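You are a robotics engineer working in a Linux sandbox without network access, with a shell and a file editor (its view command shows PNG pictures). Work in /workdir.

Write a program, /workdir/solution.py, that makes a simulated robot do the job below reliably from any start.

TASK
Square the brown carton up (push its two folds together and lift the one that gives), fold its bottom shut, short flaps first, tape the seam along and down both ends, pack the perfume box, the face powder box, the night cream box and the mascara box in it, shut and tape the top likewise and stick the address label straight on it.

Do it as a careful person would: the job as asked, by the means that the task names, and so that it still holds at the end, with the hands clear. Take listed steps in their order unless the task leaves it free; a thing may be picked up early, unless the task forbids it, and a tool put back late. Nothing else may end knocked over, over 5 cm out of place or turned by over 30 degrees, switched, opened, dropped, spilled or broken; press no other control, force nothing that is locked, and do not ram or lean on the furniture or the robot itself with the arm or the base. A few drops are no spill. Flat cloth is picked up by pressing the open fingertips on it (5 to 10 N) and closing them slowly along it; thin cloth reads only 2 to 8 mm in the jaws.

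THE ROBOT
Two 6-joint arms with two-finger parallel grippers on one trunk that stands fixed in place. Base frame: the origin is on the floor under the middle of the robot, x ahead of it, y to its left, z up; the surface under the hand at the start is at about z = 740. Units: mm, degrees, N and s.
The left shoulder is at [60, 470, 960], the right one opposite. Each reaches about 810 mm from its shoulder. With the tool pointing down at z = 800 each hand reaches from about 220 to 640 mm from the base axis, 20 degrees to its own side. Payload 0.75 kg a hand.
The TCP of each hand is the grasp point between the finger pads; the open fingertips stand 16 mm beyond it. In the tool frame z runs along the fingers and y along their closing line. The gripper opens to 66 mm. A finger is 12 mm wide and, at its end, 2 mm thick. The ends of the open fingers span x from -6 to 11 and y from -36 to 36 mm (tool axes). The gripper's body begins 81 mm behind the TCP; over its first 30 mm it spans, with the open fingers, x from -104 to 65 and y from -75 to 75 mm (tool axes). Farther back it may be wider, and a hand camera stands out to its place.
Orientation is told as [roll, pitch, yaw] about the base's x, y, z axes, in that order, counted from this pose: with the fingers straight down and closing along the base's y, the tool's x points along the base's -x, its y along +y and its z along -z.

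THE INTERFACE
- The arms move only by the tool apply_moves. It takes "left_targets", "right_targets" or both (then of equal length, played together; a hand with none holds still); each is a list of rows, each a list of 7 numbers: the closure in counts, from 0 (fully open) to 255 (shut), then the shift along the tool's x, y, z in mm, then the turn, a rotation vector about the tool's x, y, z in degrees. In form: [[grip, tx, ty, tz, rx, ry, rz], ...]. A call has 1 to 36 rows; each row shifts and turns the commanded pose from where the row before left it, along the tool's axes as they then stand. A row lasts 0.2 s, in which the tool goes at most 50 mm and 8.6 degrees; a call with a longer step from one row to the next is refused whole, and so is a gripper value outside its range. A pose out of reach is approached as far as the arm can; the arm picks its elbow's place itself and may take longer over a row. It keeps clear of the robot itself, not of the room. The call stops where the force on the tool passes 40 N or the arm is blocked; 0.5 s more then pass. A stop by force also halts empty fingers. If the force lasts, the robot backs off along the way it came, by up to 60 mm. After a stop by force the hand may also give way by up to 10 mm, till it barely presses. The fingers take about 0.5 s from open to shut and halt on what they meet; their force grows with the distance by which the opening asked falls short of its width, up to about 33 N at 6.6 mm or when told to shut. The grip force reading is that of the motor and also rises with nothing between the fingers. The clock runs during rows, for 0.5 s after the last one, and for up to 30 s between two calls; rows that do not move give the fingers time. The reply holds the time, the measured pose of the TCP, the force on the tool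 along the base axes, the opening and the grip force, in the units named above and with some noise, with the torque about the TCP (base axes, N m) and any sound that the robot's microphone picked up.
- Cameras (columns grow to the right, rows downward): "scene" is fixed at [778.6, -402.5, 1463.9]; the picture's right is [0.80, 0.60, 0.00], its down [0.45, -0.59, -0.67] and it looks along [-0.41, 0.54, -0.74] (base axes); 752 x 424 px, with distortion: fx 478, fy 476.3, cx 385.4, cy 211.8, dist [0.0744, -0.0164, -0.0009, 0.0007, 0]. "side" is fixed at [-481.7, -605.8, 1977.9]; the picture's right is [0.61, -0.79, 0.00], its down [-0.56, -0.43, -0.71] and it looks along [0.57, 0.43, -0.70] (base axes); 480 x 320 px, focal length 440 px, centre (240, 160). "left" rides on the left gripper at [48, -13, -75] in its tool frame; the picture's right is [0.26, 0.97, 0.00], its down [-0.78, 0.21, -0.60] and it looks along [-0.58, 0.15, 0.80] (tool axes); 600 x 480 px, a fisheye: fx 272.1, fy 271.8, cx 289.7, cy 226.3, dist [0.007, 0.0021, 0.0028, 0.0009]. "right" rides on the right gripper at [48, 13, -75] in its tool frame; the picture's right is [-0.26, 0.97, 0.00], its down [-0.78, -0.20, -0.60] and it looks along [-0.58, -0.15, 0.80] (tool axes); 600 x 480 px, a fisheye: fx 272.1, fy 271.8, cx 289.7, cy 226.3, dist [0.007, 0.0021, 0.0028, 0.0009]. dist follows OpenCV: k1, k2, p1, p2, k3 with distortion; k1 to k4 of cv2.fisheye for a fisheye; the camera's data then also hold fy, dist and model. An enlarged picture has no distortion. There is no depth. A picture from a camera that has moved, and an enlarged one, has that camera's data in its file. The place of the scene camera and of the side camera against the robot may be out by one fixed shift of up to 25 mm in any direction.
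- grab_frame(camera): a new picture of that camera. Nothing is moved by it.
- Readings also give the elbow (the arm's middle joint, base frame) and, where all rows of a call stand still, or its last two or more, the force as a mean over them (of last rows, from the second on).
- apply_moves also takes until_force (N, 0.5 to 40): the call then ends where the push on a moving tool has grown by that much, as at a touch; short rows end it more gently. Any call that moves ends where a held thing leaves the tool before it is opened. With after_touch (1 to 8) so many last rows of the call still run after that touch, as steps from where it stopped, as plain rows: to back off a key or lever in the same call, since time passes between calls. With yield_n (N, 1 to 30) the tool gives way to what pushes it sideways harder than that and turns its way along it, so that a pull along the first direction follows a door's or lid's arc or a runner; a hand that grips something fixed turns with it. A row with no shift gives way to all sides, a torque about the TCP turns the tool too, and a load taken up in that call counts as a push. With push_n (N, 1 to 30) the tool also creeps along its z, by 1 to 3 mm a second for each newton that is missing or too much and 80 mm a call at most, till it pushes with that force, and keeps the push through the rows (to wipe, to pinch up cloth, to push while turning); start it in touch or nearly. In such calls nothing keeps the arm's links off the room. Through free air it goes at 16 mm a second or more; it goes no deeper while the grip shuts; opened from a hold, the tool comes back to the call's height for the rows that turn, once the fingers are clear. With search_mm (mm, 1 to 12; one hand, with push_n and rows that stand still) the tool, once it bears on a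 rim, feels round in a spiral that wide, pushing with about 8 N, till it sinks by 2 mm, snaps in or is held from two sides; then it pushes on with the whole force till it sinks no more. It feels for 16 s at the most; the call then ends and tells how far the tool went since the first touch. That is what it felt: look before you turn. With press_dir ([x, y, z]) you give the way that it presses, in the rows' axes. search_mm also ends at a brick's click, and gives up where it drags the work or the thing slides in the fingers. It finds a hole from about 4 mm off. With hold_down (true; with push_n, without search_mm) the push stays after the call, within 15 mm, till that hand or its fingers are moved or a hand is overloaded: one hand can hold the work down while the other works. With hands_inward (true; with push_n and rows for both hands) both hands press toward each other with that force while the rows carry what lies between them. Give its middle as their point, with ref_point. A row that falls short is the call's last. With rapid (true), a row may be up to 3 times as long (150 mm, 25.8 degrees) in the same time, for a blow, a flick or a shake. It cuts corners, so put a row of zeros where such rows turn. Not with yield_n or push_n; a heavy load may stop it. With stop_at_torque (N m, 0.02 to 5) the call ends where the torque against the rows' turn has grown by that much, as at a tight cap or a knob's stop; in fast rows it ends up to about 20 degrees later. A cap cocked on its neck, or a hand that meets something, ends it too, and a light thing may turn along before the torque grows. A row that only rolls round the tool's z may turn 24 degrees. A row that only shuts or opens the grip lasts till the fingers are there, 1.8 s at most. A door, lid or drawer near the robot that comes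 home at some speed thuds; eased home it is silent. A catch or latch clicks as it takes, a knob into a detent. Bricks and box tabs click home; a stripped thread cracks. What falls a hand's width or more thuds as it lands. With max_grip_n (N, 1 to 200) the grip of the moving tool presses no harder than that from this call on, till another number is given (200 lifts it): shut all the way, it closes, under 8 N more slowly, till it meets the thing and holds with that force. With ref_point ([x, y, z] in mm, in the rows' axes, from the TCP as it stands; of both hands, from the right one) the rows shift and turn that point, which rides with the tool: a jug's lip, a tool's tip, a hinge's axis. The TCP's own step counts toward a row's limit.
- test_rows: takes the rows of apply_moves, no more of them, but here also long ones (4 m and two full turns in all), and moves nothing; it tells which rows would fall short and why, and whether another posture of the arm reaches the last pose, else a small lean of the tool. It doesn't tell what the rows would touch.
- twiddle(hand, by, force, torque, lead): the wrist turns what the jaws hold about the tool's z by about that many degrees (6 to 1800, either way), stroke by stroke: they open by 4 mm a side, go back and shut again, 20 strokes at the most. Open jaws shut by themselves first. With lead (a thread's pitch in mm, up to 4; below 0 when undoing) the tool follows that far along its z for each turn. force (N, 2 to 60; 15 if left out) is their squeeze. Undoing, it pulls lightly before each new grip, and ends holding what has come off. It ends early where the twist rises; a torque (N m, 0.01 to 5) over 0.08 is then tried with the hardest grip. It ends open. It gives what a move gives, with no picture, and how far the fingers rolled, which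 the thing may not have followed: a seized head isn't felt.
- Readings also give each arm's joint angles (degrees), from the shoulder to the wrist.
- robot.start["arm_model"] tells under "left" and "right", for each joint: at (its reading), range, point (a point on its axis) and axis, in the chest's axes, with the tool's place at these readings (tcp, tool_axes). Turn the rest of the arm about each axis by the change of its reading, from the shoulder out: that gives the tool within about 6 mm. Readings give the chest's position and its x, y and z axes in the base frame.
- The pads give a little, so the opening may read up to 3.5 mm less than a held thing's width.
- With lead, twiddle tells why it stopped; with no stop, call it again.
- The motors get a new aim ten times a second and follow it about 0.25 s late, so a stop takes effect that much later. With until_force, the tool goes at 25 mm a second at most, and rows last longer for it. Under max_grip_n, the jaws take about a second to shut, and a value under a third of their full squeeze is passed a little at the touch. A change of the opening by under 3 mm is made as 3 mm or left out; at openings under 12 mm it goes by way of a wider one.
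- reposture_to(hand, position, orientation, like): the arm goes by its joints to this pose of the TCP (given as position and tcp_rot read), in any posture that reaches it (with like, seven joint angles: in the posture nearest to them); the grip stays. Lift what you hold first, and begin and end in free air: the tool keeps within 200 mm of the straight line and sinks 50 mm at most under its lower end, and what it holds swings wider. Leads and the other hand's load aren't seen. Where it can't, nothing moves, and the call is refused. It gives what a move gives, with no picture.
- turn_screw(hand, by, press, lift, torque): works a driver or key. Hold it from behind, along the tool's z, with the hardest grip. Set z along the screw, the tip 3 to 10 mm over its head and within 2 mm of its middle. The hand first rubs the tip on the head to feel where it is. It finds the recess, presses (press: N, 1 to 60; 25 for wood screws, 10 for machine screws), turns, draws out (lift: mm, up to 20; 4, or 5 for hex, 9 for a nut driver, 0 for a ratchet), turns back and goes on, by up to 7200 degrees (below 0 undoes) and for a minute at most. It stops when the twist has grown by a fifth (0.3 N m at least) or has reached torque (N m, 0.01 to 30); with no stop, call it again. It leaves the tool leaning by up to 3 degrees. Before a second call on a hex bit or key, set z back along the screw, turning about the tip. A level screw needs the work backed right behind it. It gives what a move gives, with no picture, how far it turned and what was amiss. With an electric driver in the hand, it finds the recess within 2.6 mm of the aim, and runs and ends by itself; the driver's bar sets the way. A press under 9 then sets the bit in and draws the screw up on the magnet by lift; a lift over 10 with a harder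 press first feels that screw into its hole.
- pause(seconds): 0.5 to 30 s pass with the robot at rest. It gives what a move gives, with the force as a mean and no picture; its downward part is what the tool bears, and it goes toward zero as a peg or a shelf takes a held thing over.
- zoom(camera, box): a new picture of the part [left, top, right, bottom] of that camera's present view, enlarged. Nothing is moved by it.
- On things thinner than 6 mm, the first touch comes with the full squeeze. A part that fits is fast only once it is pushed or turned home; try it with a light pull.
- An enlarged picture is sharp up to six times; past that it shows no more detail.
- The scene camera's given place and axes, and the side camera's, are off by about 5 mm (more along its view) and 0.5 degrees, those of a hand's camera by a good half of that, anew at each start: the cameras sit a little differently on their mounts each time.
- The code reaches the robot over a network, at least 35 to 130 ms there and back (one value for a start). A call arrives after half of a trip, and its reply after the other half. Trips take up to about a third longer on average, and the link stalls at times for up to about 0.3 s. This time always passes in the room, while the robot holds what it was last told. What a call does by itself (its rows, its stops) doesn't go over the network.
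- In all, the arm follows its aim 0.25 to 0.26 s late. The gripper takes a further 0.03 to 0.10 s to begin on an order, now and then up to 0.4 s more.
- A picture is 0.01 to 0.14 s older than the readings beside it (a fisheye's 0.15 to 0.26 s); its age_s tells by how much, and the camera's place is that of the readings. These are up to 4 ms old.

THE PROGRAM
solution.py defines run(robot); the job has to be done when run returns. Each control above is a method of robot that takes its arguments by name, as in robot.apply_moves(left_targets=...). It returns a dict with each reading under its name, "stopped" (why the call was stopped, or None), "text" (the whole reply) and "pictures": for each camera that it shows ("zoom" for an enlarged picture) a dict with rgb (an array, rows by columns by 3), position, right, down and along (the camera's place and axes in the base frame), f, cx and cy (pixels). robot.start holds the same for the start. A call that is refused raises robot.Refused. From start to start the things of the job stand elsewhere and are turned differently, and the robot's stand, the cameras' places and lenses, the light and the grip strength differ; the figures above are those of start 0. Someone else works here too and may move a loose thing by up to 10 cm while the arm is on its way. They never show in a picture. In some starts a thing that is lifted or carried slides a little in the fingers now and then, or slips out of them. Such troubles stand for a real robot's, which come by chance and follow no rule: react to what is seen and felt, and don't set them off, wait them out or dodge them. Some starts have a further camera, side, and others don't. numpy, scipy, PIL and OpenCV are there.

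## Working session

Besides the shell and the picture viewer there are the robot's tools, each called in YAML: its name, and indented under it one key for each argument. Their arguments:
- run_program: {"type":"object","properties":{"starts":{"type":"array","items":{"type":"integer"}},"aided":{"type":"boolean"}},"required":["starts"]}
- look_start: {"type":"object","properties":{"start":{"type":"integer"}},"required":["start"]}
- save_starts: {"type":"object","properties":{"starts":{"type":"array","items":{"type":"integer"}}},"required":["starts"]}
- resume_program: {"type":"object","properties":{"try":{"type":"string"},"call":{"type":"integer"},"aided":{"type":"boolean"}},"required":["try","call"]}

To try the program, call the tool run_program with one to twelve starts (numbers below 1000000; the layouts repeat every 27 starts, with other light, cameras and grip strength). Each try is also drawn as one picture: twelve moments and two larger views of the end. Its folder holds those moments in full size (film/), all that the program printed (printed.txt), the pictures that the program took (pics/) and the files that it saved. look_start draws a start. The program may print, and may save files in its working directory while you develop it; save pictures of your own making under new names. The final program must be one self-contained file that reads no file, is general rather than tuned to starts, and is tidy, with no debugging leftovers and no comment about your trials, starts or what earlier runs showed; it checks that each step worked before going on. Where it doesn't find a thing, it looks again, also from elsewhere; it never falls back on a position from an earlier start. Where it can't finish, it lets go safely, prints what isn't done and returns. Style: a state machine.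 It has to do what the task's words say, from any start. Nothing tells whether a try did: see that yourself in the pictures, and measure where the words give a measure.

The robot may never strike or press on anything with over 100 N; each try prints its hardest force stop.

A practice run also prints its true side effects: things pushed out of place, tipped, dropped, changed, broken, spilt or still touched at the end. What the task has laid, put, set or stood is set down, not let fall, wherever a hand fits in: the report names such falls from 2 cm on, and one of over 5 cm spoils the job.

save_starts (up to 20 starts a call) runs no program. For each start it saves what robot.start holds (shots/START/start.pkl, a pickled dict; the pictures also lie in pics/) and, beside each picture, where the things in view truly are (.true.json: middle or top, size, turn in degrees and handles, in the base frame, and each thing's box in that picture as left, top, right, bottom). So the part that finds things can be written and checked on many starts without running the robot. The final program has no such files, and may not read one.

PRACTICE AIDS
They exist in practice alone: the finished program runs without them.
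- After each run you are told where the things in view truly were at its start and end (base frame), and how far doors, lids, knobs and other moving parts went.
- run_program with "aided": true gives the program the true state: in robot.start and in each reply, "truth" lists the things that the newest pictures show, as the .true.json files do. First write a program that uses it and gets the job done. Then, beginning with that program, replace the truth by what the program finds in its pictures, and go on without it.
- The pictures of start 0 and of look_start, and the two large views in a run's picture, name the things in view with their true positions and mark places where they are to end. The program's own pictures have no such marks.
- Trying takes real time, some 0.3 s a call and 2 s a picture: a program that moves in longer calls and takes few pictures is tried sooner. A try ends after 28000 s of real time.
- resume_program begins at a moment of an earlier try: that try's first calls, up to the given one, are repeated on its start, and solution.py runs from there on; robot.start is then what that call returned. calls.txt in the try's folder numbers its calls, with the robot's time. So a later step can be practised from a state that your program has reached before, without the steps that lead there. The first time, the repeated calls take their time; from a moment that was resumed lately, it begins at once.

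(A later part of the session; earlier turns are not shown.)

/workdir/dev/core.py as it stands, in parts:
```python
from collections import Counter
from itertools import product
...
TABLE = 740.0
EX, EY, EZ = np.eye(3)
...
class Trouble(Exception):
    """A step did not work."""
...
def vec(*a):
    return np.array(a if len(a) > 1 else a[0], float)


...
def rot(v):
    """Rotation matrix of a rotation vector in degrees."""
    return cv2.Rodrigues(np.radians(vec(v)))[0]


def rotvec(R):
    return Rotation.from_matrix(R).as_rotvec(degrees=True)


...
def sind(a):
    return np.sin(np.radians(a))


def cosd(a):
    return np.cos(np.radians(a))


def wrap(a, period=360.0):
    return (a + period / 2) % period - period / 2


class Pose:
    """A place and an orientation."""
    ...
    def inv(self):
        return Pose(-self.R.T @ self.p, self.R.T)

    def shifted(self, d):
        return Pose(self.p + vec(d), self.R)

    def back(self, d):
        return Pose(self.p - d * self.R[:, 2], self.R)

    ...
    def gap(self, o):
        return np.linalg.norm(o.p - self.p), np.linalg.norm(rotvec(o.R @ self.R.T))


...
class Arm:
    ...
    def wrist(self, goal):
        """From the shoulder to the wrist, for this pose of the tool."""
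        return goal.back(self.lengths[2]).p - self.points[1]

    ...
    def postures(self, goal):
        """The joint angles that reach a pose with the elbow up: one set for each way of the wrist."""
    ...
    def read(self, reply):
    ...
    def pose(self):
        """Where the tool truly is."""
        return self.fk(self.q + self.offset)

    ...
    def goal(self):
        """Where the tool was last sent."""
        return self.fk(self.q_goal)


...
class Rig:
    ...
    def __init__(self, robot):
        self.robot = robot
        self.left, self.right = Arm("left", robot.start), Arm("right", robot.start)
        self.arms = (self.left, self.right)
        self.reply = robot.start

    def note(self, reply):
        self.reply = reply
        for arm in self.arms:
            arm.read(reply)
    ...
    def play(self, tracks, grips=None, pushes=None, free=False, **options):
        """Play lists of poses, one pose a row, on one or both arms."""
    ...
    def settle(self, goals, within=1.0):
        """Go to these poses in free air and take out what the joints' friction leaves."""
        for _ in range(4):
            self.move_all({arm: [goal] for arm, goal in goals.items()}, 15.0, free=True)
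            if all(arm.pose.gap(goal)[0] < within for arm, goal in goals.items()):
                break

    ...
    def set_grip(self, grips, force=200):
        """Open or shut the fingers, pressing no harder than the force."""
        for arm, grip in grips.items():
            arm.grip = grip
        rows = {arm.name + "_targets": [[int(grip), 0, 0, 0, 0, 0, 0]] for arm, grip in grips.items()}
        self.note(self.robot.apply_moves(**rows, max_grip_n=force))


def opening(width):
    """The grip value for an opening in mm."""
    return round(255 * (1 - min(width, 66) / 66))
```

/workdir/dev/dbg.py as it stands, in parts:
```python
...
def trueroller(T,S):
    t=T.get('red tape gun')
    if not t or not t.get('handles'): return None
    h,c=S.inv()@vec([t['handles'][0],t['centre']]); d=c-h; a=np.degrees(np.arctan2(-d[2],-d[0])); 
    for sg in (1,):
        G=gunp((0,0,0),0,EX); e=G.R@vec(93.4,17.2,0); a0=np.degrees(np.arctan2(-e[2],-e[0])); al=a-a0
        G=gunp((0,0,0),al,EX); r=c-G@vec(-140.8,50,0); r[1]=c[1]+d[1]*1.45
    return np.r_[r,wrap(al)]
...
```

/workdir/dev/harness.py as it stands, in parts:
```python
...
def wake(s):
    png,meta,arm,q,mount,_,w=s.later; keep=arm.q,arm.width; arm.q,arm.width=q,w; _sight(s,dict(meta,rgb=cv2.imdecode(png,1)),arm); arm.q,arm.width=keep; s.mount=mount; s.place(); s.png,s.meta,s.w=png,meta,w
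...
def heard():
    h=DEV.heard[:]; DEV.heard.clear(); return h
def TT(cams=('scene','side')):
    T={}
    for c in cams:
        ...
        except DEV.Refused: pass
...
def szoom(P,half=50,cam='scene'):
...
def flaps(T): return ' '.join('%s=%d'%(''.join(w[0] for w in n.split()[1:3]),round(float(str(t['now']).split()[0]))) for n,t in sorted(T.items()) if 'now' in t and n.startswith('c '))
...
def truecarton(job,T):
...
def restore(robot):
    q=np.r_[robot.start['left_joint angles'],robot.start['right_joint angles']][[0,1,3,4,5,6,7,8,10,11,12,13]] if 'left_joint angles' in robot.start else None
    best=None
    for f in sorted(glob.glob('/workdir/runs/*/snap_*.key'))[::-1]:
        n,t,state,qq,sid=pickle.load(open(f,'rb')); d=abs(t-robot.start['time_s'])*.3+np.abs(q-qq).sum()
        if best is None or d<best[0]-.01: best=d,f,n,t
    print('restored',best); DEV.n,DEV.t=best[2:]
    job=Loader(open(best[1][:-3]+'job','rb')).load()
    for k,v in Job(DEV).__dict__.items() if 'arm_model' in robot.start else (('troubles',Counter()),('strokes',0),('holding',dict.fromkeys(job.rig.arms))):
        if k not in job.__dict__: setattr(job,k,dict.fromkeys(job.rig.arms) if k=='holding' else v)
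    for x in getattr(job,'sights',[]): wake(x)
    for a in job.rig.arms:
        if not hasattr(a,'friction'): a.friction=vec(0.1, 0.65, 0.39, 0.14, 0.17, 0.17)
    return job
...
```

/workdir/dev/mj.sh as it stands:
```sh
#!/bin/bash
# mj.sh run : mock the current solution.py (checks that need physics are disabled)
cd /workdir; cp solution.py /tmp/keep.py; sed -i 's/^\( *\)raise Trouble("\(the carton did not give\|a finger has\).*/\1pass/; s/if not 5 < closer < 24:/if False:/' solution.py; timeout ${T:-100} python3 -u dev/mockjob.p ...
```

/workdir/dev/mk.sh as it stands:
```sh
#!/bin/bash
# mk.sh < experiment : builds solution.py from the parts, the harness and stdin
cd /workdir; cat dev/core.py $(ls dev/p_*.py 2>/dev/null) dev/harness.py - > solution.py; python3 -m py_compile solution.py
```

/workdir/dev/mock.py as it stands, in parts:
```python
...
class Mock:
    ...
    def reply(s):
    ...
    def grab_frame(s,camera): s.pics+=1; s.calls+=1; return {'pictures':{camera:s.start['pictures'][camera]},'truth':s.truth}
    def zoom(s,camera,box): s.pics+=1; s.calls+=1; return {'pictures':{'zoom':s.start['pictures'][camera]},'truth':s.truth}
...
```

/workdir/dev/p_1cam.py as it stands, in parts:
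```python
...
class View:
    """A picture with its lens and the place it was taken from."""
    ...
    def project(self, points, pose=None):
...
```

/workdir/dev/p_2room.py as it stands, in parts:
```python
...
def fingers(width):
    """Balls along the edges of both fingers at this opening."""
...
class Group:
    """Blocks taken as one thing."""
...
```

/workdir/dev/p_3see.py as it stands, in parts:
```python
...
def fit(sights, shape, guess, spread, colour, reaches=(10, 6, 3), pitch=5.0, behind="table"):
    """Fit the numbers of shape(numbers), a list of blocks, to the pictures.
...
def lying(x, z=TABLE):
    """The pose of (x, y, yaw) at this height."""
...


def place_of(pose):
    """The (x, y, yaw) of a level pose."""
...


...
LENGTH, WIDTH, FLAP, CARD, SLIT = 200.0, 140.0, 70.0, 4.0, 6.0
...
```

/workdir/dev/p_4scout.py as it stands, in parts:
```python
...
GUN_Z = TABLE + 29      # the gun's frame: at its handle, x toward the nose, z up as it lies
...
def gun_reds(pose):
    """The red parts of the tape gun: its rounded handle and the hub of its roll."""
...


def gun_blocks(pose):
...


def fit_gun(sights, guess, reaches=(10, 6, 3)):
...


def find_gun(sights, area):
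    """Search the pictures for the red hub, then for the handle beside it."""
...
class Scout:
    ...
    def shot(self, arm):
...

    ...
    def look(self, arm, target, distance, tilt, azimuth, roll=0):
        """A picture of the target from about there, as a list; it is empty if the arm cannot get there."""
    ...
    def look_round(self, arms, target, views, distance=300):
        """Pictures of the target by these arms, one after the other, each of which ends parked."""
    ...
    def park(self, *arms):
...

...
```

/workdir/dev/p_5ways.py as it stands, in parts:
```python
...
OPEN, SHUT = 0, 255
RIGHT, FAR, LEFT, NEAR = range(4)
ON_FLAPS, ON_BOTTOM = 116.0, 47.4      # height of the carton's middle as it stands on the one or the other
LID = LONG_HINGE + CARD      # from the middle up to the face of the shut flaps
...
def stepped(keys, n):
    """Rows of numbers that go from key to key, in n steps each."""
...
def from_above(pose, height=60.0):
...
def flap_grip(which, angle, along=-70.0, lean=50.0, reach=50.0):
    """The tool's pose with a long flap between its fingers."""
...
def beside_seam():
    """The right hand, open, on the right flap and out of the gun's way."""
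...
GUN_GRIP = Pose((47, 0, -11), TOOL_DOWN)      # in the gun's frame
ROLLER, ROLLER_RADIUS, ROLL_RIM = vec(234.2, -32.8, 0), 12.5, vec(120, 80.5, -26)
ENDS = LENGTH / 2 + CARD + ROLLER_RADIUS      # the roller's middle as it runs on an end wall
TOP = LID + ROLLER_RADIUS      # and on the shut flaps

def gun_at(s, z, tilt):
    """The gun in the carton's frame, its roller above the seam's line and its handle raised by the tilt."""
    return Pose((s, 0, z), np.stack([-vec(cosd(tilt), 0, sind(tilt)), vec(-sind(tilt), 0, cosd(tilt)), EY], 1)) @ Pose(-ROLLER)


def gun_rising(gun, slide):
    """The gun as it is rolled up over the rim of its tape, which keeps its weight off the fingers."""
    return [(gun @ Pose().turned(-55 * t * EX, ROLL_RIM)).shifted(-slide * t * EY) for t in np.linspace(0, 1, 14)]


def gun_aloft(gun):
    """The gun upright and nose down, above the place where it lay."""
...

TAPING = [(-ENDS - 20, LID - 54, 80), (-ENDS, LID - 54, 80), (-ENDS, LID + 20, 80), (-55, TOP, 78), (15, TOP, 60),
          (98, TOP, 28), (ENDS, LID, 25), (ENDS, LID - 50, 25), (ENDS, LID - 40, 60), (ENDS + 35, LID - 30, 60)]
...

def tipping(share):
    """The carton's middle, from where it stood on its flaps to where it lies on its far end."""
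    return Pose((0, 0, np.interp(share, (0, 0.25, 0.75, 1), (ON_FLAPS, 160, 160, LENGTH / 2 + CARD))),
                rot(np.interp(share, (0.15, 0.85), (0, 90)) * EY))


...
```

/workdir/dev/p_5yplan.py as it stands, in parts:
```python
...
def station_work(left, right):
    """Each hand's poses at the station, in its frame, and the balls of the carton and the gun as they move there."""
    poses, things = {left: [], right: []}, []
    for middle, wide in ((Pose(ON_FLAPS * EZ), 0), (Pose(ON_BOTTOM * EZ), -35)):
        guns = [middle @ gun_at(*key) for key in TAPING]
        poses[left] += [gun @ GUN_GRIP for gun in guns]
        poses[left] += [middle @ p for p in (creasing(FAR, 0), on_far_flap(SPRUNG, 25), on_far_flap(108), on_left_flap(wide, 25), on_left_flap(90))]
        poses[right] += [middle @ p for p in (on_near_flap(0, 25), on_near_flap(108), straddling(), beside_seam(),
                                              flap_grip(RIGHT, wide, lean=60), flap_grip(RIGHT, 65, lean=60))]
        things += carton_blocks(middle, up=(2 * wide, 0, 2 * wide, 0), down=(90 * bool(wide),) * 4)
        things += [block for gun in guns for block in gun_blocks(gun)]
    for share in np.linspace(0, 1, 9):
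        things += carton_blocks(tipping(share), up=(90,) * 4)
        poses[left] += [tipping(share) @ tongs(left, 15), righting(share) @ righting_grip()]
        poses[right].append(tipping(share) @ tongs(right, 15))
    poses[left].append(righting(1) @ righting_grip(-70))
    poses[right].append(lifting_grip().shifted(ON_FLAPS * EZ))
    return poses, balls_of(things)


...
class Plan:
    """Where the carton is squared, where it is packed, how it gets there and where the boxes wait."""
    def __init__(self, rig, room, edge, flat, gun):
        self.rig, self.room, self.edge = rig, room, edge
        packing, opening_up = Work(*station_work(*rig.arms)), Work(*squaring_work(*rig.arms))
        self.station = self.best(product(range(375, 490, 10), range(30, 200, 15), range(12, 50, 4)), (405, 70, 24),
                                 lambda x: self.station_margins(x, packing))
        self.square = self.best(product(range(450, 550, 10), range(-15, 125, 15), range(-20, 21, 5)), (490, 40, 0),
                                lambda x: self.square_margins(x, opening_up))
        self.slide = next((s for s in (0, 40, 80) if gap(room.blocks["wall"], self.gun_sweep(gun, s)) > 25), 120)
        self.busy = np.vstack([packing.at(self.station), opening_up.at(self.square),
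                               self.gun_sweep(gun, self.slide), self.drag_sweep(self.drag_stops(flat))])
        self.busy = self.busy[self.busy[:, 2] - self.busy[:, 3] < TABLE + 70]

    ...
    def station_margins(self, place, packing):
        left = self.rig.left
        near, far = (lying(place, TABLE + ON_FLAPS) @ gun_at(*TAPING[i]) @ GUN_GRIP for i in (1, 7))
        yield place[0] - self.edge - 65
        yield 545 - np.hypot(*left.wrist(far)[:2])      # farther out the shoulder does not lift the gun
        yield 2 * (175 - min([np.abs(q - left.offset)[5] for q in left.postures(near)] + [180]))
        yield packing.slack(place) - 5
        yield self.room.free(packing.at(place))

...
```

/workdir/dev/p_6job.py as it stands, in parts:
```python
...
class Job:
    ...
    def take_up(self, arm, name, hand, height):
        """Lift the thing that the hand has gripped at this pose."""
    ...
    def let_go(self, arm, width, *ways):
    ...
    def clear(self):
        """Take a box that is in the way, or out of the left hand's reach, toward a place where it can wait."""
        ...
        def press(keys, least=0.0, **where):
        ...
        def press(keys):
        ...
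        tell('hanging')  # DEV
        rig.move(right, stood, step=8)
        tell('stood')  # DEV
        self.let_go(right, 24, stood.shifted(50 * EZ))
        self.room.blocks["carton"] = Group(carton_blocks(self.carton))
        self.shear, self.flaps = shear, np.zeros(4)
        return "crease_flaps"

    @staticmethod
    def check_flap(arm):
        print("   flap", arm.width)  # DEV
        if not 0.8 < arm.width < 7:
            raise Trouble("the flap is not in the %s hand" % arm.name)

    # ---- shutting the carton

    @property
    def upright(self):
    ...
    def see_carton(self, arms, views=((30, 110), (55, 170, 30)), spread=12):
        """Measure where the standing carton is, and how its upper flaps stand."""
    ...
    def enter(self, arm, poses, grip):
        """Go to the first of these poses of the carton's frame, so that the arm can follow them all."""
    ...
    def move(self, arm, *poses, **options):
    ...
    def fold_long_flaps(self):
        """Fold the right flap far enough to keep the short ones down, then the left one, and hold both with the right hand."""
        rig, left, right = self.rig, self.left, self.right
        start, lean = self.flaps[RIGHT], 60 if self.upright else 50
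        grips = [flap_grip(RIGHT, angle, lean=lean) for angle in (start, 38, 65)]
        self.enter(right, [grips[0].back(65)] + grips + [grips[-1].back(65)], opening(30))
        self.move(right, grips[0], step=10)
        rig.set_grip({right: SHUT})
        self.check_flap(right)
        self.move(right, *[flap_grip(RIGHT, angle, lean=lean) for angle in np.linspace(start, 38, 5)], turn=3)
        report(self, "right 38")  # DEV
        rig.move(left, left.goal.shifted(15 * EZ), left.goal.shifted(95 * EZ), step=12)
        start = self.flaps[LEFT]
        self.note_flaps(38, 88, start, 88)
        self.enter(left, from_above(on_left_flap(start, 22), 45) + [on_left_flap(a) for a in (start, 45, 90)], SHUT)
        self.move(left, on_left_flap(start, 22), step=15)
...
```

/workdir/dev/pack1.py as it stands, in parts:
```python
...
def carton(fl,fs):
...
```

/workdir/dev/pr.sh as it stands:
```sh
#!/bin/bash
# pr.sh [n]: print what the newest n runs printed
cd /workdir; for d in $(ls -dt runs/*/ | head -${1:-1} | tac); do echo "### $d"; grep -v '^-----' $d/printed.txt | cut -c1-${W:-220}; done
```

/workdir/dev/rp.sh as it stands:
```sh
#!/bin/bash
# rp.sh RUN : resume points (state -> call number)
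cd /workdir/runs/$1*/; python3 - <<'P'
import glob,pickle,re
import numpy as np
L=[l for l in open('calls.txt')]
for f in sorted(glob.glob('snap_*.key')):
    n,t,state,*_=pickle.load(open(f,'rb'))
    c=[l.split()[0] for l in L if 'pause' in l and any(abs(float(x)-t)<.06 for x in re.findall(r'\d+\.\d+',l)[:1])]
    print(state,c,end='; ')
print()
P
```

```bash
cd /workdir; python3 - <<'E'
p='dev/core.py'; s=open(p).read()
s=s.replace('''        self.reply = robot.start

    def note(self, reply):
        self.reply = reply
''','''        self.heard = Counter()

    def note(self, reply):
        for line in reply["text"].splitlines():
            if line.startswith("heard"):
                self.heard.update(re.findall("[a-z]+", line))
''')
s=s.replace("from collections import Counter","import re\nfrom collections import Counter")
open(p,'w').write(s)

p='dev/harness.py'; s=open(p).read()
s=s.replace("    for x in getattr(job,'sights',[]): wake(x)","    if not hasattr(job.rig,'heard'): job.rig.heard=Counter()\n    for x in getattr(job,'sights',[]): wake(x)")
s+='''def trueroller(job,T):
    t=T.get('red tape gun')
    if not t or not t.get('handles'): return None
    h,c=job.carton.inv()@vec([t['handles'][0],t['centre']]); d=c-h; a=np.degrees(np.arctan2(-d[2],-d[0]))
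    e=gun_at(0,0,0).R@vec(93.4,17.2,0); al=a-np.degrees(np.arctan2(-e[2],-e[0]))
    r=c-gun_at(0,0,al)@vec(93.4,17.2,0); r[1]=c[1]+d[1]*1.45
    return np.r_[r,wrap(al)]
def gunrep(job,*a,zoom=0):
    T=TT(('scene',)); L=job.left; G=job.carton.inv()@L.pose@job.gun_grip.inv(); d=job.carton.inv()@truecarton(job,T)
    print('  G',*a,'read',G@ROLLER,'%.1f'%np.degrees(np.arctan2(-G.R[2,0],-G.R[0,0])),'true',trueroller(job,T),'w',L.width,'c',d.p[:2].round(),rotvec(d.R)[2].round(),*heard())
    if zoom: szoom(job.carton@G@ROLLER,zoom)
'''
open(p,'w').write(s)

p='dev/p_5ways.py'; s=open(p).read()
a=s.index("def gun_at("); b=s.index("def gun_rising")
s=s[:a]+'''def gun_at(s, z, tilt):
    """The gun in the carton's frame, its roller on the seam's line and its handle raised by the tilt.

    At the near end it is swung a little, which keeps the forearm's roll off its stop."""
    axes = np.stack([-vec(cosd(tilt), 0, sind(tilt)), vec(-sind(tilt), 0, cosd(tilt)), EY], 1)
    return Pose((s, 0, z), rot(np.interp(s, (-ENDS - 14, -ENDS, -55), (-5, -2, 0)) * EZ) @ axes) @ Pose(-ROLLER)


'''+s[b:]
a=s.index("TAPING = ["); b=s.index("def tipping")
s=s[:a]+'''LEG = 50.0      # of tape down each end
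UP_THE_END = [(-ENDS, LID - LEG - 4, 80, 8, 0), (-ENDS, LID - 35, 80, 8, 2.5), (-ENDS, LID - 11, 80, 7, 3)]
ONTO_THE_LID = [(-ENDS, LID + 2, 80, 2, 3), (-ENDS + 2, LID + 20, 80, 0, 3), (-98, LID + 18, 80, 1, 1), (-94, TOP, 80, 2, -4),
                (-82, TOP, 80, 2, -6)]
ALONG_THE_SEAM = [(s, TOP, tilt, 2, -6) for s, tilt in ((-55, 78), (-20, 70), (15, 58), (50, 45), (78, 32), (97, 24))]
OVER_THE_EDGE = [(99, TOP, 22, 2, 0), (ENDS + 4, TOP, 20, 1, 0), (ENDS + 3, LID - 6, 20, 0, -1.5), (ENDS, LID - 8, 20, -7.5, -1.5)]
CUTTING = [(ENDS, LID - LEG, 20, -2, 0), (ENDS + 2, LID - LEG + 3, 45, -2, 0), (ENDS + 8, LID - LEG + 6, 62, -2, 0),
           (ENDS + 40, LID - LEG + 14, 62, 0, 0)]
"""The roller's place along the seam and its height, the gun's tilt, and the roller's push along the seam and upward."""
TAPING = [(-ENDS - 14, LID + 40, 80), (-ENDS - 14, LID - LEG - 4, 80)] + [
    key[:3] for key in UP_THE_END + ONTO_THE_LID + ALONG_THE_SEAM + OVER_THE_EDGE + CUTTING]


'''+s[b:]
s=s.replace("ENDS = LENGTH / 2","GUN_LOAD = 0.33, GUN_GRIP.inv() @ vec(132, 12, 0)\nENDS = LENGTH / 2")
open(p,'w').write(s)

p='dev/p_5yplan.py'; s=open(p).read()
a=s.index("        near, far = (lying(place"); b=s.index("        yield packing.slack")
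s=s[:a]+'''        near, far = (lying(place, TABLE + ON_FLAPS) @ gun_at(*key[:3]) @ GUN_GRIP for key in (TAPING[1], CUTTING[0]))
        yield place[0] - self.edge - 65
        yield 540 - np.hypot(*left.wrist(far)[:2]) - 0.2 * (105 - place[1])      # farther out the shoulder does not lift the gun
        yield max([3 * (173 - q[3] % 360 + min(left.offset[3], 0)) for q in left.postures(near) if q[4] > 0] + [-99])
'''+s[b:]
s=s.replace("guns = [middle @ gun_at(*key) for key in TAPING]","guns = [middle @ gun_at(*key) for key in TAPING[::2] + TAPING[-4:]]")
s=s.replace('''        self.slide = next((s for s in (0, 40, 80) if gap(room.blocks["wall"], self.gun_sweep(gun, s)) > 25), 120)
''','')
s=s.replace("self.gun_sweep(gun, self.slide), self","self.gun_sweep(gun, self.slide(gun)), self")
s=s.replace('''    @staticmethod
    def gun_sweep''','''    def slide(self, gun):
        """How far the gun has to be drawn away from the wall as it is raised."""
        return next((s for s in (0, 40, 80) if gap(self.room.blocks["wall"], self.gun_sweep(gun, s)) > 25), 120)

    @staticmethod
    def gun_sweep''')
open(p,'w').write(s)

p='dev/p_6job.py'; s=open(p).read()
s+='''
    # ---- taping

    def note_gun(self, pose):
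        self.gun, self.room.blocks["gun"] = pose, Group(gun_blocks(pose))

    def take_gun(self):
        """Grip the tape gun as it lies, roll it upright and see how it sits in the fingers."""
        rig, left = self.rig, self.left
        self.see_carton([left], ((30, 110), (55, 170, 30), (45, 60, -30)), 3)
        for _ in range(3):
            hands = [gun @ GUN_GRIP for gun in gun_rising(self.gun, Plan.slide(self.plan, self.gun)) + [gun_aloft(self.gun)]]
            self.room.enter(left, [from_above(hands[0], 110) + hands[1:]], opening(58), ("gun", "table", "clutter"))
            place, share, _ = fit_gun([self.scout.shot(left)], place_of(self.gun))
            print("   gun", place - place_of(self.gun), round(share, 2))  # DEV
            if share > 0.5:
                break
            self.search_gun()
        else:
            raise Trouble("the tape gun does not stay in sight")
        self.note_gun(lying(place, GUN_Z))
        hands = [gun @ GUN_GRIP for gun in gun_rising(self.gun, Plan.slide(self.plan, self.gun)) + [gun_aloft(self.gun)]]
        rig.settle({left: hands[0].shifted(52 * EZ)})
        rig.move(left, hands[0], step=10)
        rig.set_grip({left: SHUT})
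        self.check_gun()
        self.take_up(left, "gun", hands[0], 0)
        rig.play({left: hands[1:-1]})
        left.load = GUN_LOAD
        rig.move(left, hands[-1], step=15, turn=4)
        self.gun_grip = GUN_GRIP
        self.see_gun()
        return "tape"

    def search_gun(self):
        sights = self.scout.look_round([self.left], self.gun @ vec(90, 0, 0), ((10, 150), (30, 100), (25, -150)), 330)
        place, share = find_gun(sights, (self.gun.p[:2] - 150, vec(450, 350)))
        if share < 0.3:
            raise Trouble("the tape gun is not to be seen")
        self.note_gun(lying(place, GUN_Z))

    def check_gun(self):
        if not 18 < self.left.width < 26:
            raise Trouble("the tape gun is not in the hand")

    def see_gun(self):
        """Measure the hand's pose on the gun that it holds."""
        self.check_gun()
        sight = self.scout.shot(self.left)
        hand = self.left.pose

        def grip(x):
            return self.gun_grip @ Pose(x[:3], rot(x[3:]))

        x, share, error = fit([sight], lambda x: gun_reds(hand @ grip(x).inv()), np.zeros(6), (3, 0.3, 2, 1, 5, 2), "red", (10, 6, 3), 4.0, "not red")
        print("   in hand", x, round(share, 2), error)  # DEV
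        if share > 0.4:
            self.gun_grip = grip(x)

    def roll(self, *keys, step=5.0):
        """Take the gun's roller through these keys, keeping it on the seam; returns where it has got to."""
        left, roller = self.left, self.gun_grip.inv() @ ROLLER
        for *place, along, up in keys:
            self.move(left, gun_at(*place).shifted(self.steering * EY) @ self.gun_grip, step=step, turn=3,
                      push=(self.carton.R @ (along, 0, up), roller))
            self.check_gun()
            reached = self.carton.inv() @ left.pose @ roller
            self.steering = np.clip(self.steering - 0.6 * reached[1], -12, 12)
            gunrep(self, vec(*place, along, up).round())  # DEV
        return reached

    def tape(self):
        """Lay the tape up the near end, along the seam and down the far end, and cut it; it rips off the roll as it is laid."""
        rig, left, right = self.rig, self.left, self.right
        hands = [gun_at(*key) @ self.gun_grip for key in TAPING]
        self.enter(left, hands, None)
        self.see_gun()
        self.steering = 0.0
        rig.heard.clear()
        self.move(left, gun_at(*TAPING[1]) @ self.gun_grip, step=12)
        rig.settle({left: left.goal}, 1.5)
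        wall = self.roll((*UP_THE_END[0][:3], 3, 0), step=3)
        self.carton = self.carton @ Pose(np.clip(wall[0] + ENDS, -5, 5) * EX)
        self.roll(*UP_THE_END)
        self.roll(*ONTO_THE_LID)
        rig.move(right, right.goal.shifted(15 * EZ), step=5)
        self.move(right, beside_seam().shifted((25, -10, 15)), beside_seam().shifted(10 * EZ), step=15)
        self.press({right: [(beside_seam().shifted(up * EZ), -newtons * EZ) for up, newtons in stepped([(10, 0), (0, 0), (0, 18)], 3)]})
        self.roll(*ALONG_THE_SEAM, step=7)
        self.roll(*OVER_THE_EDGE, step=4)
        for depth in range(20, 90, 10):
            if self.roll((ENDS, LID - depth, *OVER_THE_EDGE[-1][2:]), step=3)[2] < LID - LEG + 8:
                break
        self.roll(*CUTTING)
        print("   heard", rig.heard)  # DEV
        self.move(left, gun_at(ENDS + 40, LID + 60, 60) @ self.gun_grip, step=15)
        rig.move(right, right.goal.shifted(20 * EZ), right.goal.shifted(20 * EZ).back(60), step=12)
        return "put_gun_back"

    def put_gun_back(self):
        rig, left = self.rig, self.left
        self.see_gun()
        hands = [gun @ self.gun_grip for gun in gun_rising(self.gun, Plan.slide(self.plan, self.gun)) + [gun_aloft(self.gun)]][::-1]
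        self.room.enter(left, [hands], None, ("table", "clutter"))
        rig.move(left, hands[1].shifted(12 * EZ), step=15, turn=4)
        rig.move(left, hands[1], step=4)
        left.load = (0.0, np.zeros(3))
        rig.play({left: hands[1:]})
        self.let_go(left, 50, hands[-1].shifted(80 * EZ))
        self.note_gun(self.gun)
        return "stick_label" if self.upright else "tip_over"
'''
open(p,'w').write(s)
E
grep -n "\.reply" dev/*.py | grep -v "core_old\|dbg" | head; cat dev/mockjob.py | head -60; (echo "END='tip_over'"; cat dev/std.txt) | dev/mk.sh
```

```text
dev/mock.py:29:        s.t+=.2*len(left_targets or right_targets)+.6; return s.reply()
dev/mock.py:30:    def pause(s,seconds): assert seconds>=.5; s.t+=seconds; return s.reply()
dev/mock.py:32:        a=s.arms[hand]; a.q_aim=np.delete(like,2); a.aim=a.fk(a.q_aim); s.t+=2; return s.reply()
"""mock the job from a recorded survey with perception stubbed"""
import sys,os; sys.path.insert(0,'/workdir/dev'); import mock,time,pickle,numpy as np; os.makedirs('/tmp/mock',exist_ok=True); os.chdir('/tmp/mock')
run=sys.argv[1]; n=int(run.split('start')[1])%27
M=mock.load(); G=M.__getitem__; r=mock.Mock(M,n); vec=G('vec')
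O={}; exec(open('/workdir/dev/ol.py').read(),O); S,A=O['shots'](run,'survey')
flat=vec(list(map(float,[l for l in open('/workdir/runs/%s/printed.txt'%run) if l.startswith('flat')][0].split('[')[1].split(']')[0].split())))
def before(j):
    j.flat=flat; j.sights=S; j.room.blocks.update(things=None,poster=None); j.find_things(); j.state='clear'
    M['fit_box']=lambda name,s,g,z=0:(g,1,0); M['find_flat']=lambda s:(j.flat,0,1); M['turn_to_slit']=lambda s,p:p
    M['fit']=lambda s,shape,g,*a,**k:(vec(g),1,vec(g)*0); M['Sight']=lambda p,a:None
    G('Job').check_held=lambda *a:None; G('Job').check_flap=lambda *a:None
    exec(open('/workdir/dev/stubs.py').read(),M)
M['before']=before; M['snapshot']=lambda j:None; M['tell']=M['report']=M['check_carton']=lambda *a,**k:None; M['after']=lambda j:None; M['run'](r)
```

```bash
cd /workdir; sed -i 's/Plan.slide(self.plan, self.gun)/self.plan.slide(self.gun)/' dev/p_6job.py; sed -i "s/^    if not hasattr(job.rig,'heard').*/&\n    if hasattr(job,'plan'): job.plan.__dict__.pop('slide',None)/" dev/harness.py; sed -i "s/G('Job').check_flap=lambda \*a:None/G('Job').check_flap=G('Job').check_gun=lambda *a:None/; s/M\['tell'\]=M/M['gunrep']=M['tell']=M/" dev/mockjob.py; (echo "END='tip_over'"; cat dev/std.txt) | dev/mk.sh; T=200 dev/mj.sh 073_start6 | grep -A40 -E "best|== take_gun" | grep -E "best \[3|take_gun|^ |==" | awk '/best/&&!b{print;b=1} /== take_gun/{p=1} p'
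```

```text
   best [375. 120.  24.] [46. 44. 27. 16. 14.] deck
```

```bash
cd /workdir; T=200 dev/mj.sh 073_start6 | tail -14
```

```text
fold_long_flaps: the right arm does not reach [260.  83. 942.]
== fold_long_flaps (call 256, 500 s)
fold_long_flaps: the right arm does not reach [260.  83. 942.]
olution.py", line 1916, in fold_long_flaps
    self.enter(right, [grips[0].back(65)] + grips + [grips[-1].back(65)], opening(30))
  File "/workdir/solution.py", line 1858, in enter
    self.room.enter(arm, [[self.carton @ pose for pose in poses]], grip)
  File "/workdir/solution.py", line 646, in enter
    rank, qs, room = self.choose(arm, paths, None if grip is None else 66 * (1 - grip / 255), but)
  File "/workdir/solution.py", line 641, in choose
    raise Trouble("the %s arm does not reach %s" % (arm.name, paths[0][-1].p.round()))
sol.Trouble: the right arm does not reach [260.  83. 942.]
 call 256
--------------------------------------------------------------------------------------------------------------------------------------------------------------------------------------------------------
```

```bash
cd /workdir; python3 - <<'E'
p='dev/p_6job.py'; s=open(p).read()
a=s.index("        start, lean = self.flaps[RIGHT], 60"); b=s.index("        self.move(right, grips[0], step=10)\n        rig.set_grip({right: SHUT})")
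s=s[:a]+'''        start, leans = self.flaps[RIGHT], (60, 55, 50, 45)
        choices = [[flap_grip(RIGHT, angle, lean=lean) for angle in (start, 38, 65)] for lean in leans]
        rank = self.room.enter(right, [[self.carton @ pose for pose in [grips[0].back(65), *grips]] for grips in choices], opening(30))
        lean, grips = leans[rank], choices[rank]
'''+s[b:]
open(p,'w').write(s)
E
(echo "END='tip_over'"; cat dev/std.txt) | dev/mk.sh; T=200 dev/mj.sh 073_start6 | tail -19
```

```text
   enter right 0 [ 84.  29.  71. -49.  61.  77.] [ 78.  42.  69. -55.  50.  84.] 70
== fold_long_flaps (call 249, 492 s)
   enter right 0 [ 80.  17. 102. -74.  48. 103.] [ 83.  55.  59. -80.  82.  44.] 37
   enter left 0 [ 28. -10. 118.  40.  59. -80.] [ 36.  10. 113.  47.  43. -87.] 161
   enter right 0 [ 50.  41.  53.  28.  47. -40.] [ 54.  54.  41.  25.  44. -36.] 159
== take_gun (call 273, 553 s)
   carton [375. 120.  24.  90.  90.  90.  90.  90.] 1 [0. 0. 0. 0. 0. 0. 0. 0.]
   enter left 0 [  2.  18. 105.   0.  58.   8.] [-21.  17. 117.  80. 101.  85.] 23
   gun [0. 0. 0.] 1
   in hand [0. 0. 0. 0. 0. 0.] 1 [0. 0. 0. 0. 0. 0.]
== tape (call 298, 599 s)
   enter left 0 [ 59. -13. 129. 154.  28.  33.] [ 12.  26.  94. 110.  60.  82.] 40
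   in hand [0. 0. 0. 0. 0. 0.] 1 [0. 0. 0. 0. 0. 0.]
   heard Counter()
== put_gun_back (call 339, 668 s)
   in hand [0. 0. 0. 0. 0. 0.] 1 [0. 0. 0. 0. 0. 0.]
   enter left 0 [-21.  17. 117.  80. 101.  85.] [  2.  31. 108.   0.  41.   8.] 27
== end at tip_over (call 348, 687 s)
--------------------------------------------------------------------------------------------------------------------------------------------------------------------------------------------------------
```

resume_program:
  try: "094_start6"
  call: 375
  aided: true

```text
start 6: the program ran to its end; ended at 949 s after 177 calls; force stops 0; side effects: none; picture: runs/098_start6/film.png
truly, at the start (base frame, mm): brown carton middle [414.0, 111.0, 742.0], turned -11.0 degrees; perfume box middle [448.0, 323.0, 757.0], turned 32.0 degrees; brown carton inside top [406.0, 72.0, 813.0], turned -11.0 degrees; face powder box middle [319.0, -188.0, 752.0], turned -19.0 degrees; night cream box middle [650.0, 291.0, 758.0], turned -28.0 degrees; mascara box middle [366.0, -92.0, 751.0], turned 139.0 degrees; address label middle [512.0, -186.0, 815.0], turned -61.0 degrees; brown carton left top flap middle [400.0, 193.0, 748.0], turned to 0.0 degrees (shut 90.0, open 0.0); brown carton front top flap middle [430.0, 191.0, 742.0], turned to 0.0 degrees (shut 90.0, open 0.0); brown carton left wall middle [385.0, 117.0, 748.0], turned to 2.0 degrees (shut 90.0, open 0.0); brown carton left bottom flap middle [369.0, 41.0, 748.0], turned to 0.0 degrees (shut 90.0, open 0.0); brown carton front bottom flap middle [398.0, 31.0, 742.0], turned to 0.0 degrees (shut 90.0, open 0.0); brown carton back top flap middle [567.0, 163.0, 751.0], turned to 0.0 degrees (shut 90.0, open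 0.0); brown carton back wall middle [551.0, 83.0, 751.0], turned to 178.0 degrees (shut 90.0, open 0.0); brown carton back bottom flap middle [535.0, 4.0, 751.0], turned to 0.0 degrees (shut 90.0, open 0.0); red tape gun middle [507.0, 484.0, 769.0], turned 6.0 degrees
truly, at the end (base frame, mm): brown carton middle [360.0, 157.0, 856.0], turned -156.0 degrees; perfume box middle [415.0, 573.0, 757.0], turned 65.0 degrees; brown carton inside top [389.0, 92.0, 896.0], turned -156.0 degrees; face powder box middle [310.0, 311.0, 752.0], turned 120.0 degrees; night cream box middle [388.0, 361.0, 758.0], turned 21.0 degrees; mascara box middle [312.0, 513.0, 751.0], turned -161.0 degrees; address label middle [512.0, -187.0, 815.0], turned -61.0 degrees; red tape gun middle [510.0, 479.0, 769.0], turned 5.0 degrees; brown carton back bottom flap middle [405.0, 59.0, 902.0], turned to 90.3 degrees (shut 90.0, open 0.0); brown carton back wall middle [420.0, 27.0, 856.0], turned to 89.6 degrees (shut 90.0, open 0.0); brown carton left bottom flap middle [450.0, 119.0, 898.0], turned to 89.9 degrees (shut 90.0, open 0.0); brown carton right bottom flap middle [329.0, 65.0, 898.0], turned to 89.9 degrees (shut 90.0, open 0.0); brown carton front bottom flap middle [374.0, 125.0, 902.0], turned to 90.3 degrees (shut 90.0, open 0.0); brown carton left wall middle [483.0, 134.0, 856.0], turned to 90.4 degrees (shut 90.0, open 0.0); brown carton right wall middle [297.0, 50.0, 856.0], turned to 90.4 degrees (shut 90.0, open 0.0); brown carton back top flap middle [420.0, 27.0, 775.0], turned to -0.0 degrees (shut 90.0, open 0.0)
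truly, parts that move: brown carton left top flap turns from 90 (shut) to 0 (open) degrees: 0 at the start, 0 to 0.3 on the way, 0.2 at the end; brown carton front top flap turns from 90 (shut) to 0 (open) degrees: 0 at the start, -1.9 to 0.8 on the way, -1.6 at the end; brown carton left wall turns from 90 (shut) to 0 (open) degrees: 2 at the start, 2 to 90.4 on the way, 90.4 at the end; brown carton left bottom flap turns from 90 (shut) to 0 (open) degrees: 0 at the start, 0 to 91.5 on the way, 89.9 at the end; brown carton front bottom flap turns from 90 (shut) to 0 (open) degrees: 0 at the start, -1.5 to 90.3 on the way, 90.3 at the end; brown carton back top flap turns from 90 (shut) to 0 (open) degrees: 0 at the start, -0.1 to 0.2 on the way, -0 at the end; brown carton back wall turns from 90 (shut) to 0 (open) degrees: 178 at the start, 89.6 to 178 on the way, 89.6 at the end; brown carton back bottom flap turns from 90 (shut) to 0 (open) degrees: 0 at the start, -1.5 to 90.3 on the way, 90.3 at the end
[390.  92. 856.] hd 24.5 up -1.00 bb=90 bt=0 bw=90 fb=90 lb=90 lw=90 rb=90 rw=90 snap
== put_gun_back (call 539, 929 s)
   in hand [-0.3  0.   0.5  0.1 -0.9  0.3] 0.75 [2.9 0.3 1.4 0.9 1.1 0.9]
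   enter left 0 [-21.  17. 121.  86. 100.  80.] [  1.  35. 102.   1.  50.   5.] 7
  T  [390.  92. 856.] hd 24.5 up -1.00 bb=90 bt=0 bw=90 fb=90 lb=90 lw=90 rb=90 rw=90
== end at tip_over (call 550, 949 s)
------------------------------------------------------------------------------------------------------------------------------------------------------------------------------------------------------------------------------------------------------------------------------------------------------------------------------------------------------------------------------------------------------------------------------------------------------------------------------------------------------------------------------------------------------------------------------------------------------------------------------------------------------------------------------------------------------------------------------------------------------------------------------------------------------------------------------------------------------------------------------------------------------------------------------------------------------------------------------------------------------------------------------------------------------------------------------------------------------------------------------------------------------------------------------------------------------------------------------------------------------------------------------------------------------------------------------------------------------------------------------------------------------------------------------------------------------------------------------------------------------------------------------------------------------------------------------------------------------------------------------------------------------------------------------------------------------------------------------------------------------------------------------------------------------------------------------------------------------------------------------------------------------------------------------------------------------------------------------------------------------------------------------------------------------------------------------------------------------------------------------------------------------------------------------------
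```

```bash
cd /workdir; W=170 dev/pr.sh; dev/rp.sh 098
```

```text
### runs/098_start6/
restored (np.float64(0.6437366801642057), '/workdir/runs/094_start6/snap_373.key', 373, 683.9)
== fold_short_flaps (call 373, 684 s)
   carton [388.2  91.1  28.3  84.6  -0.8   0.4  -1.3  -0.3] 0.93 [0.4 0.2 0.2 0.3 0.8 0.8 0.7 1.2]
  true-seen [5.6 3.7 1.8] [-1.6  0.8 -2. ] fb=0 lb=0
   enter left 0 [ 37.  27.  62.   4.  84. 152.] [ 46.  24.  87.   3.  61. 160.] 184
   enter right 0 [ 83.  21.  85. -52.  55.  81.] [ 76.  36.  80. -58.  44.  87.] 77
  R short moved [3. 4. 0.] [0. 0. 2.] bb=-2 fb=-2 lb=90 lw=87 rb=89 l [5. 1. 1.] F[ 1. -1. -0.] w66.1 r [ 1. -3.  2.] F[ 1.  0. -1.] w0.0
  R slid moved [2. 4. 0.] [0. 0. 2.] bb=-2 fb=-2 lb=92 lw=87 rb=88 l [ 4.  1. -1.] F[ 3. -4.  1.] w66.1 r [ 1. -3.  3.] F[1. 0. 0.] w0.0
  R R off moved [2. 4. 0.] [ 0. -0.  2.] bb=-2 fb=-2 lb=92 lw=87 rb=88 l [ 4.  1. -1.] F[ 4. -3.  3.] w65.9 r [ 0. -3. -2.] F[ 4.  5. -1.] w0.0
  T  [388.  96. 856.] hd 27.3 up -1.00 bb=-2 bw=93 fb=-2 ft=1 lb=92 lt=0 lw=87 rb=88 rw=87
== fold_long_flaps (call 408, 744 s)
   enter right 0 [ 76.  12. 110. -78.  43. 106.] [ 81.  48.  73. -83.  78.  51.] 46
   flap 2.5
  R right 38 moved [1. 5. 0.] [-0. -0.  1.] bb=34 fb=-2 lb=91 lw=88 rb=87 l [ 3.  1. -1.] F[ 2. -1.  2.] w65.7 r [ 1. -1.  2.] F[-6. -6.  2.] w2.5
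   enter left 0 [ 32.  -6. 114.  39.  56. -75.] [ 39.  14. 107.  45.  42. -81.] 168
  R left 90 moved [ 2. -1.  0.] [ 0.  0. -1.] bb=37 fb=90 lb=90 lw=90 rb=90 l [ 1.  1. -1.] F[ 0.  3. 15.] w0.0 r [ 2. -3.  0.] F[-4. -4.  1.] w2.3
  R R out moved [ 2. -2.  0.] [ 0.  0. -1.] bb=28 fb=90 lb=90 lw=90 rb=90 l [ 1. -0. -1.] F[ 1.  0. 12.] w0.0 r [-2. -2. -5.] F[ 2.  5. -2.] w18.4
   enter right 0 [ 46.  39.  58.  32.  48. -48.] [ 51.  50.  49.  31.  43. -44.] 170
  R held moved [ 2. -1.  0.] [-0. -0. -1.] bb=90 fb=90 lb=90 lw=90 rb=90 l [ 0. -0. -3.] F[ 0. -2. -3.] w0.0 r [-3. -0.  1.] F[-5. -3. 18.] w66.1
  T  [390.  91. 856.] hd 24.3 up -1.00 bb=90 bt=0 bw=90 fb=90 lb=90 lt=0 lw=90 rb=90 rw=90
== take_gun (call 437, 805 s)
   carton [387.9  88.5  24.1  90.7  90.6  90.   90.1  90. ] 0.95 [0.3 0.3 0.3 0.3 3.  3.  3.  3. ]
  true-seen [3.4 1.6 0.1] [-0.3 -0.2  0.2] bb=90 bt=0 bw=90 fb=90 lb=90 lt=0 lw=90 rb=90 rw=90
   enter left 0 [  2.  18. 104.   0.  58.   8.] [-21.  17. 117.  80. 100.  85.] 27
   gun [0.9 0.8 0.2] 0.98
   in hand [ 0.  -0.  -0.  -0.  -1.9 -0.4] 0.27 [2.9 0.3 1.8 1.  3.7 1.4]
  T  [390.  92. 856.] hd 24.2 up -1.00 bb=90 bw=90 fb=90 lb=90 lt=0 lw=90 rb=90 rw=90
== tape (call 468, 856 s)
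   enter left 0 [ 60.  -7. 122. 156.  28.  31.] [ 15.  29.  89. 111.  56.  83.] 10
   in hand [-0.   0.   1.3  0.2  7.6  0.7] 0.88 [2.6 0.3 1.4 0.9 1.  0.9]
  G [-116.   -4.   80.    3.    0.] read [-120.4   -0.1   -4.2] 79.7 true [-113.2    1.5   -4.    80.8] w 19.4 c [3. 2.] 0.0
  G [-116.   -4.   80.    8.    0.] read [-110.3    0.7   -4.5] 80.7 true [-109.5    0.9   -4.4   79.8] w 19.8 c [7. 2.] 0.0
  G [-116.   15.   80.    8.    2.] read [-107.6   -1.3   17.1] 81.2 true [-109.6   -1.8   17.5   79.6] w 20.0 c [7. 2.] 0.0 rip
  G [-116.   39.   80.    7.    3.] read [-107.4   -1.1   42.6] 81.6 true [-108.8   -1.1   42.7   80.1] w 20.0 c [7. 2.] 0.0 rip
  G [-116.   52.   80.    2.    3.] read [-110.5   -0.    57.3] 81.3 true [-105.2   -2.4   56.5   81.8] w 19.3 c [7. 2.] 0.0
  G [-114.   70.   80.    0.    3.] read [-117.2   -0.8   75.3] 79.6 true [-112.5   -2.1   74.6   79.9] w 19.3 c [7. 2.] 0.0
  G [-98.  68.  80.   1.   1.] read [-94.9  -0.3  70.4] 80.5 true [-88.7  -2.4  70.2  81.1] w 19.3 c [7. 2.] 0.0
  G [-94.  62.  80.   2.  -4.] read [-87.6   2.2  61.1] 81.1 true [-80.8  -1.9  60.7  82.1] w 19.3 c [7. 2.] 0.0
  G [-82.  62.  80.   2.  -6.] read [-77.8   0.7  61.3] 80.9 true [-72.7  -2.2  60.4  81.6] w 19.3 c [7. 2.] 0.0 rip
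  G [-55.  62.  78.   2.  -6.] read [-48.9   1.3  61.2] 79.0 true [-43.1  -3.5  60.6  79.9] w 19.3 c [7. 2.] 0.0 rip
  G [-20.  62.  70.   2.  -6.] read [-13.5  -0.1  62. ] 71.0 true [-7.  -4.8 60.6 72. ] w 19.3 c [7. 2.] 0.0 rip
  G [15. 62. 58.  2. -6.] read [21.5  0.6 62.4] 58.9 true [26.8 -5.4 60.3 59.5] w 19.3 c [7. 2.] 0.0 rip
  G [50. 62. 45.  2. -6.] read [52.7 -0.7 63.3] 45.3 true [57.2 -5.4 61.3 45.7] w 19.3 c [7. 2.] 0.0 rip, rip
  G [78. 62. 32.  2. -6.] read [81.2 -0.  63.3] 32.5 true [85.  -4.6 60.2 33.1] w 19.3 c [7. 2.] 0.0 rip
  G [97. 62. 24.  2. -6.] read [102.8  -0.4  63.2] 24.7 true [104.8  -4.4  62.2  24.5] w 19.3 c [7. 2.] 0.0 rip
  G [99. 62. 22.  2.  0.] read [106.1   1.6  63.5] 23.3 true [109.8  -4.1  60.4  23.8] w 19.3 c [7. 2.] 0.0
  G [120.  62.  20.   1.   0.] read [122.7  -2.   65.3] 20.7 true [127.1  -4.3  60.1  21.9] w 19.3 c [7. 2.] 0.0
  G [120.  44.  20.   0.  -2.] read [122.5   0.3  40.8] 21.7 true [125.9  -4.4  37.   22.5] w 19.3 c [7. 2.] 0.0
  G [116.  42.  20.  -8.  -2.] read [116.8  -0.1  37.9] 20.5 true [122.8  -2.7  30.9  22.5] w 19.6 c [7. 2.] 0.0 rip
  G [116.  30.  20.  -8.  -2.] read [116.2   0.3  29.8] 20.7 true [123.   -1.   20.7  23.2] w 19.6 c [7. 2.] 0.0 rip
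  G [116.  20.  20.  -8.  -2.] read [116.2   0.5  19.4] 20.5 true [122.   -1.   11.8  22.6] w 19.6 c [7. 2.] 0.0
  G [116.  10.  20.  -8.  -2.] read [116.   -0.    9.5] 20.4 true [122.9  -1.4   1.8  22.6] w 19.6 c [7. 2.] 0.0 rip
  G [116.   0.  20.  -8.  -2.] read [116.1  -1.   -0.2] 20.6 true [124.2  -2.   -9.6  23.3] w 19.6 c [7. 2.] 0.0
  G [116.   0.  20.  -2.   0.] read [116.   -0.8   0. ] 20.6 true [123.   -1.   -9.3  23.2] w 19.6 c [7. 2.] 0.0
  G [118.   3.  45.  -2.   0.] read [113.6  -1.7   1.6] 44.0 true [123.   -1.2  -4.4  46.3] w 19.6 c [7. 2.] 0.0
  G [124.   6.  62.  -2.   0.] read [119.4   0.5   4.1] 60.8 true [130.5  -2.    0.8  63.1] w 19.6 c [7. 2.] 0.0
  G [156.  14.  62.   0.   0.] read [156.2   2.1  16.8] 62.0 true [168.    1.1  13.4  64.5] w 19.6 c [7. 2.] 0.0
   heard Counter({'rip': 13, 'heard': 12})
  T  [390.  92. 856.] hd 24.5 up -1.00 bb=90 bt=0 bw=90 fb=90 lb=90 lw=90 rb=90 rw=90 snap
== put_gun_back (call 539, 929 s)
   in hand [-0.3  0.   0.5  0.1 -0.9  0.3] 0.75 [2.9 0.3 1.4 0.9 1.1 0.9]
   enter left 0 [-21.  17. 121.  86. 100.  80.] [  1.  35. 102.   1.  50.   5.] 7
  T  [390.  92. 856.] hd 24.5 up -1.00 bb=90 bt=0 bw=90 fb=90 lb=90 lw=90 rb=90 rw=90
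== end at tip_over (call 550, 949 s)
fold_long_flaps ['408']; take_gun ['437']; tape ['468']; put_gun_back ['539']; tip_over ['550']; 
```

View /workdir/runs/098_start6/film.png

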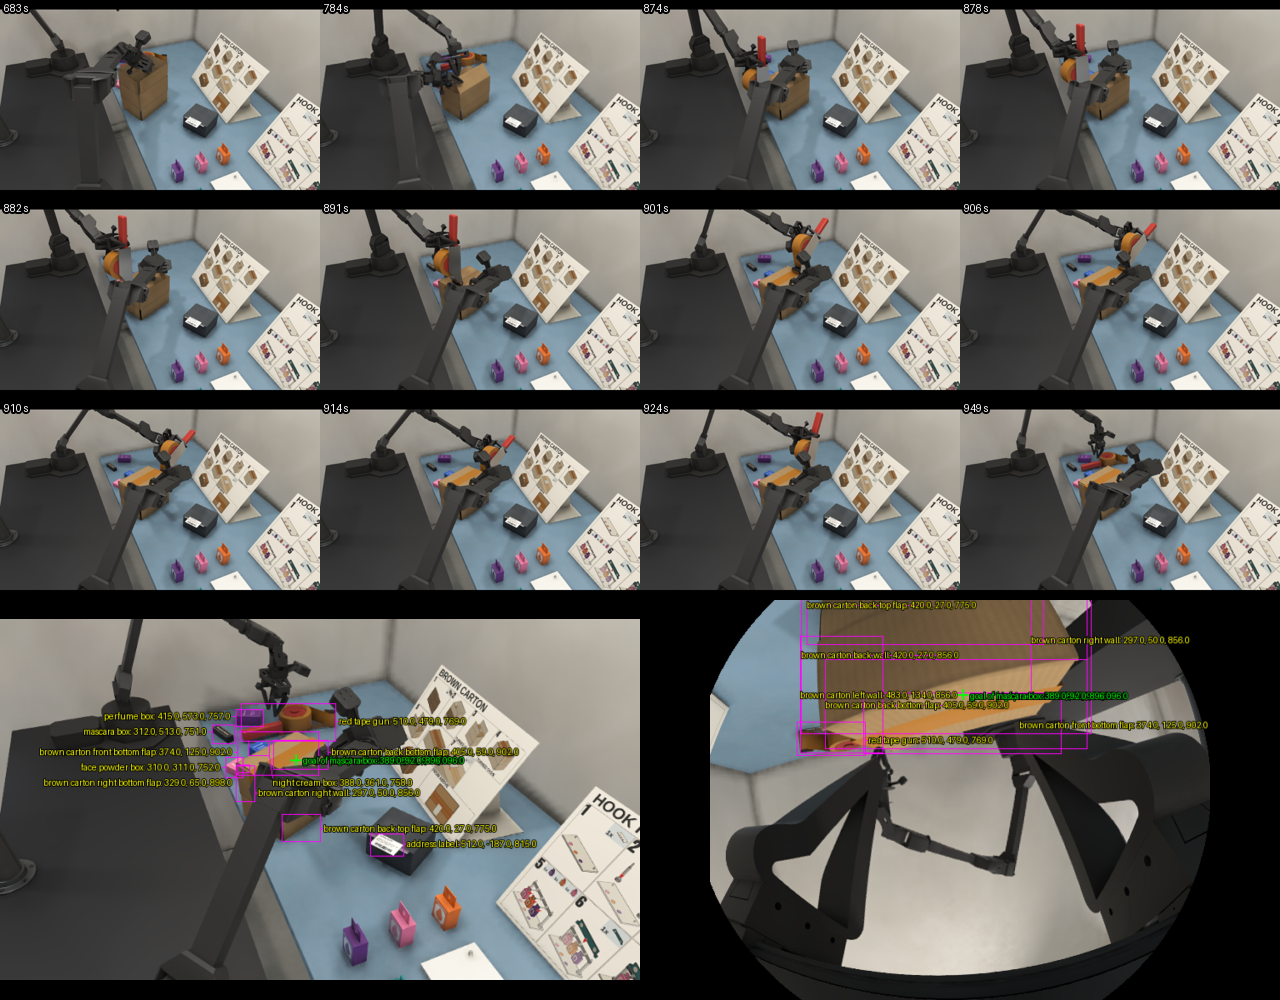

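```bash
cd /workdir
(echo "END='tip_over'"; cat <<'E'
def before(j):
    j.scout.park(j.right)
    szoom(j.carton@vec(104,0,10),45)
    for s,az in ((104,55),(-104,175)):
        if j.scout.look(j.left,j.carton@vec(s,0,10),230,60,az):
            v=View(DEV.grab_frame(camera='left')['pictures']['left']); u,w=v.project(j.carton@vec(s,0,10)); DEV.zoom(camera='left',box=[int(max(u-130,0)),int(max(w-110,0)),int(u+130),int(w+110)])
E
) | dev/mk.sh
```

```text
(no output)
```

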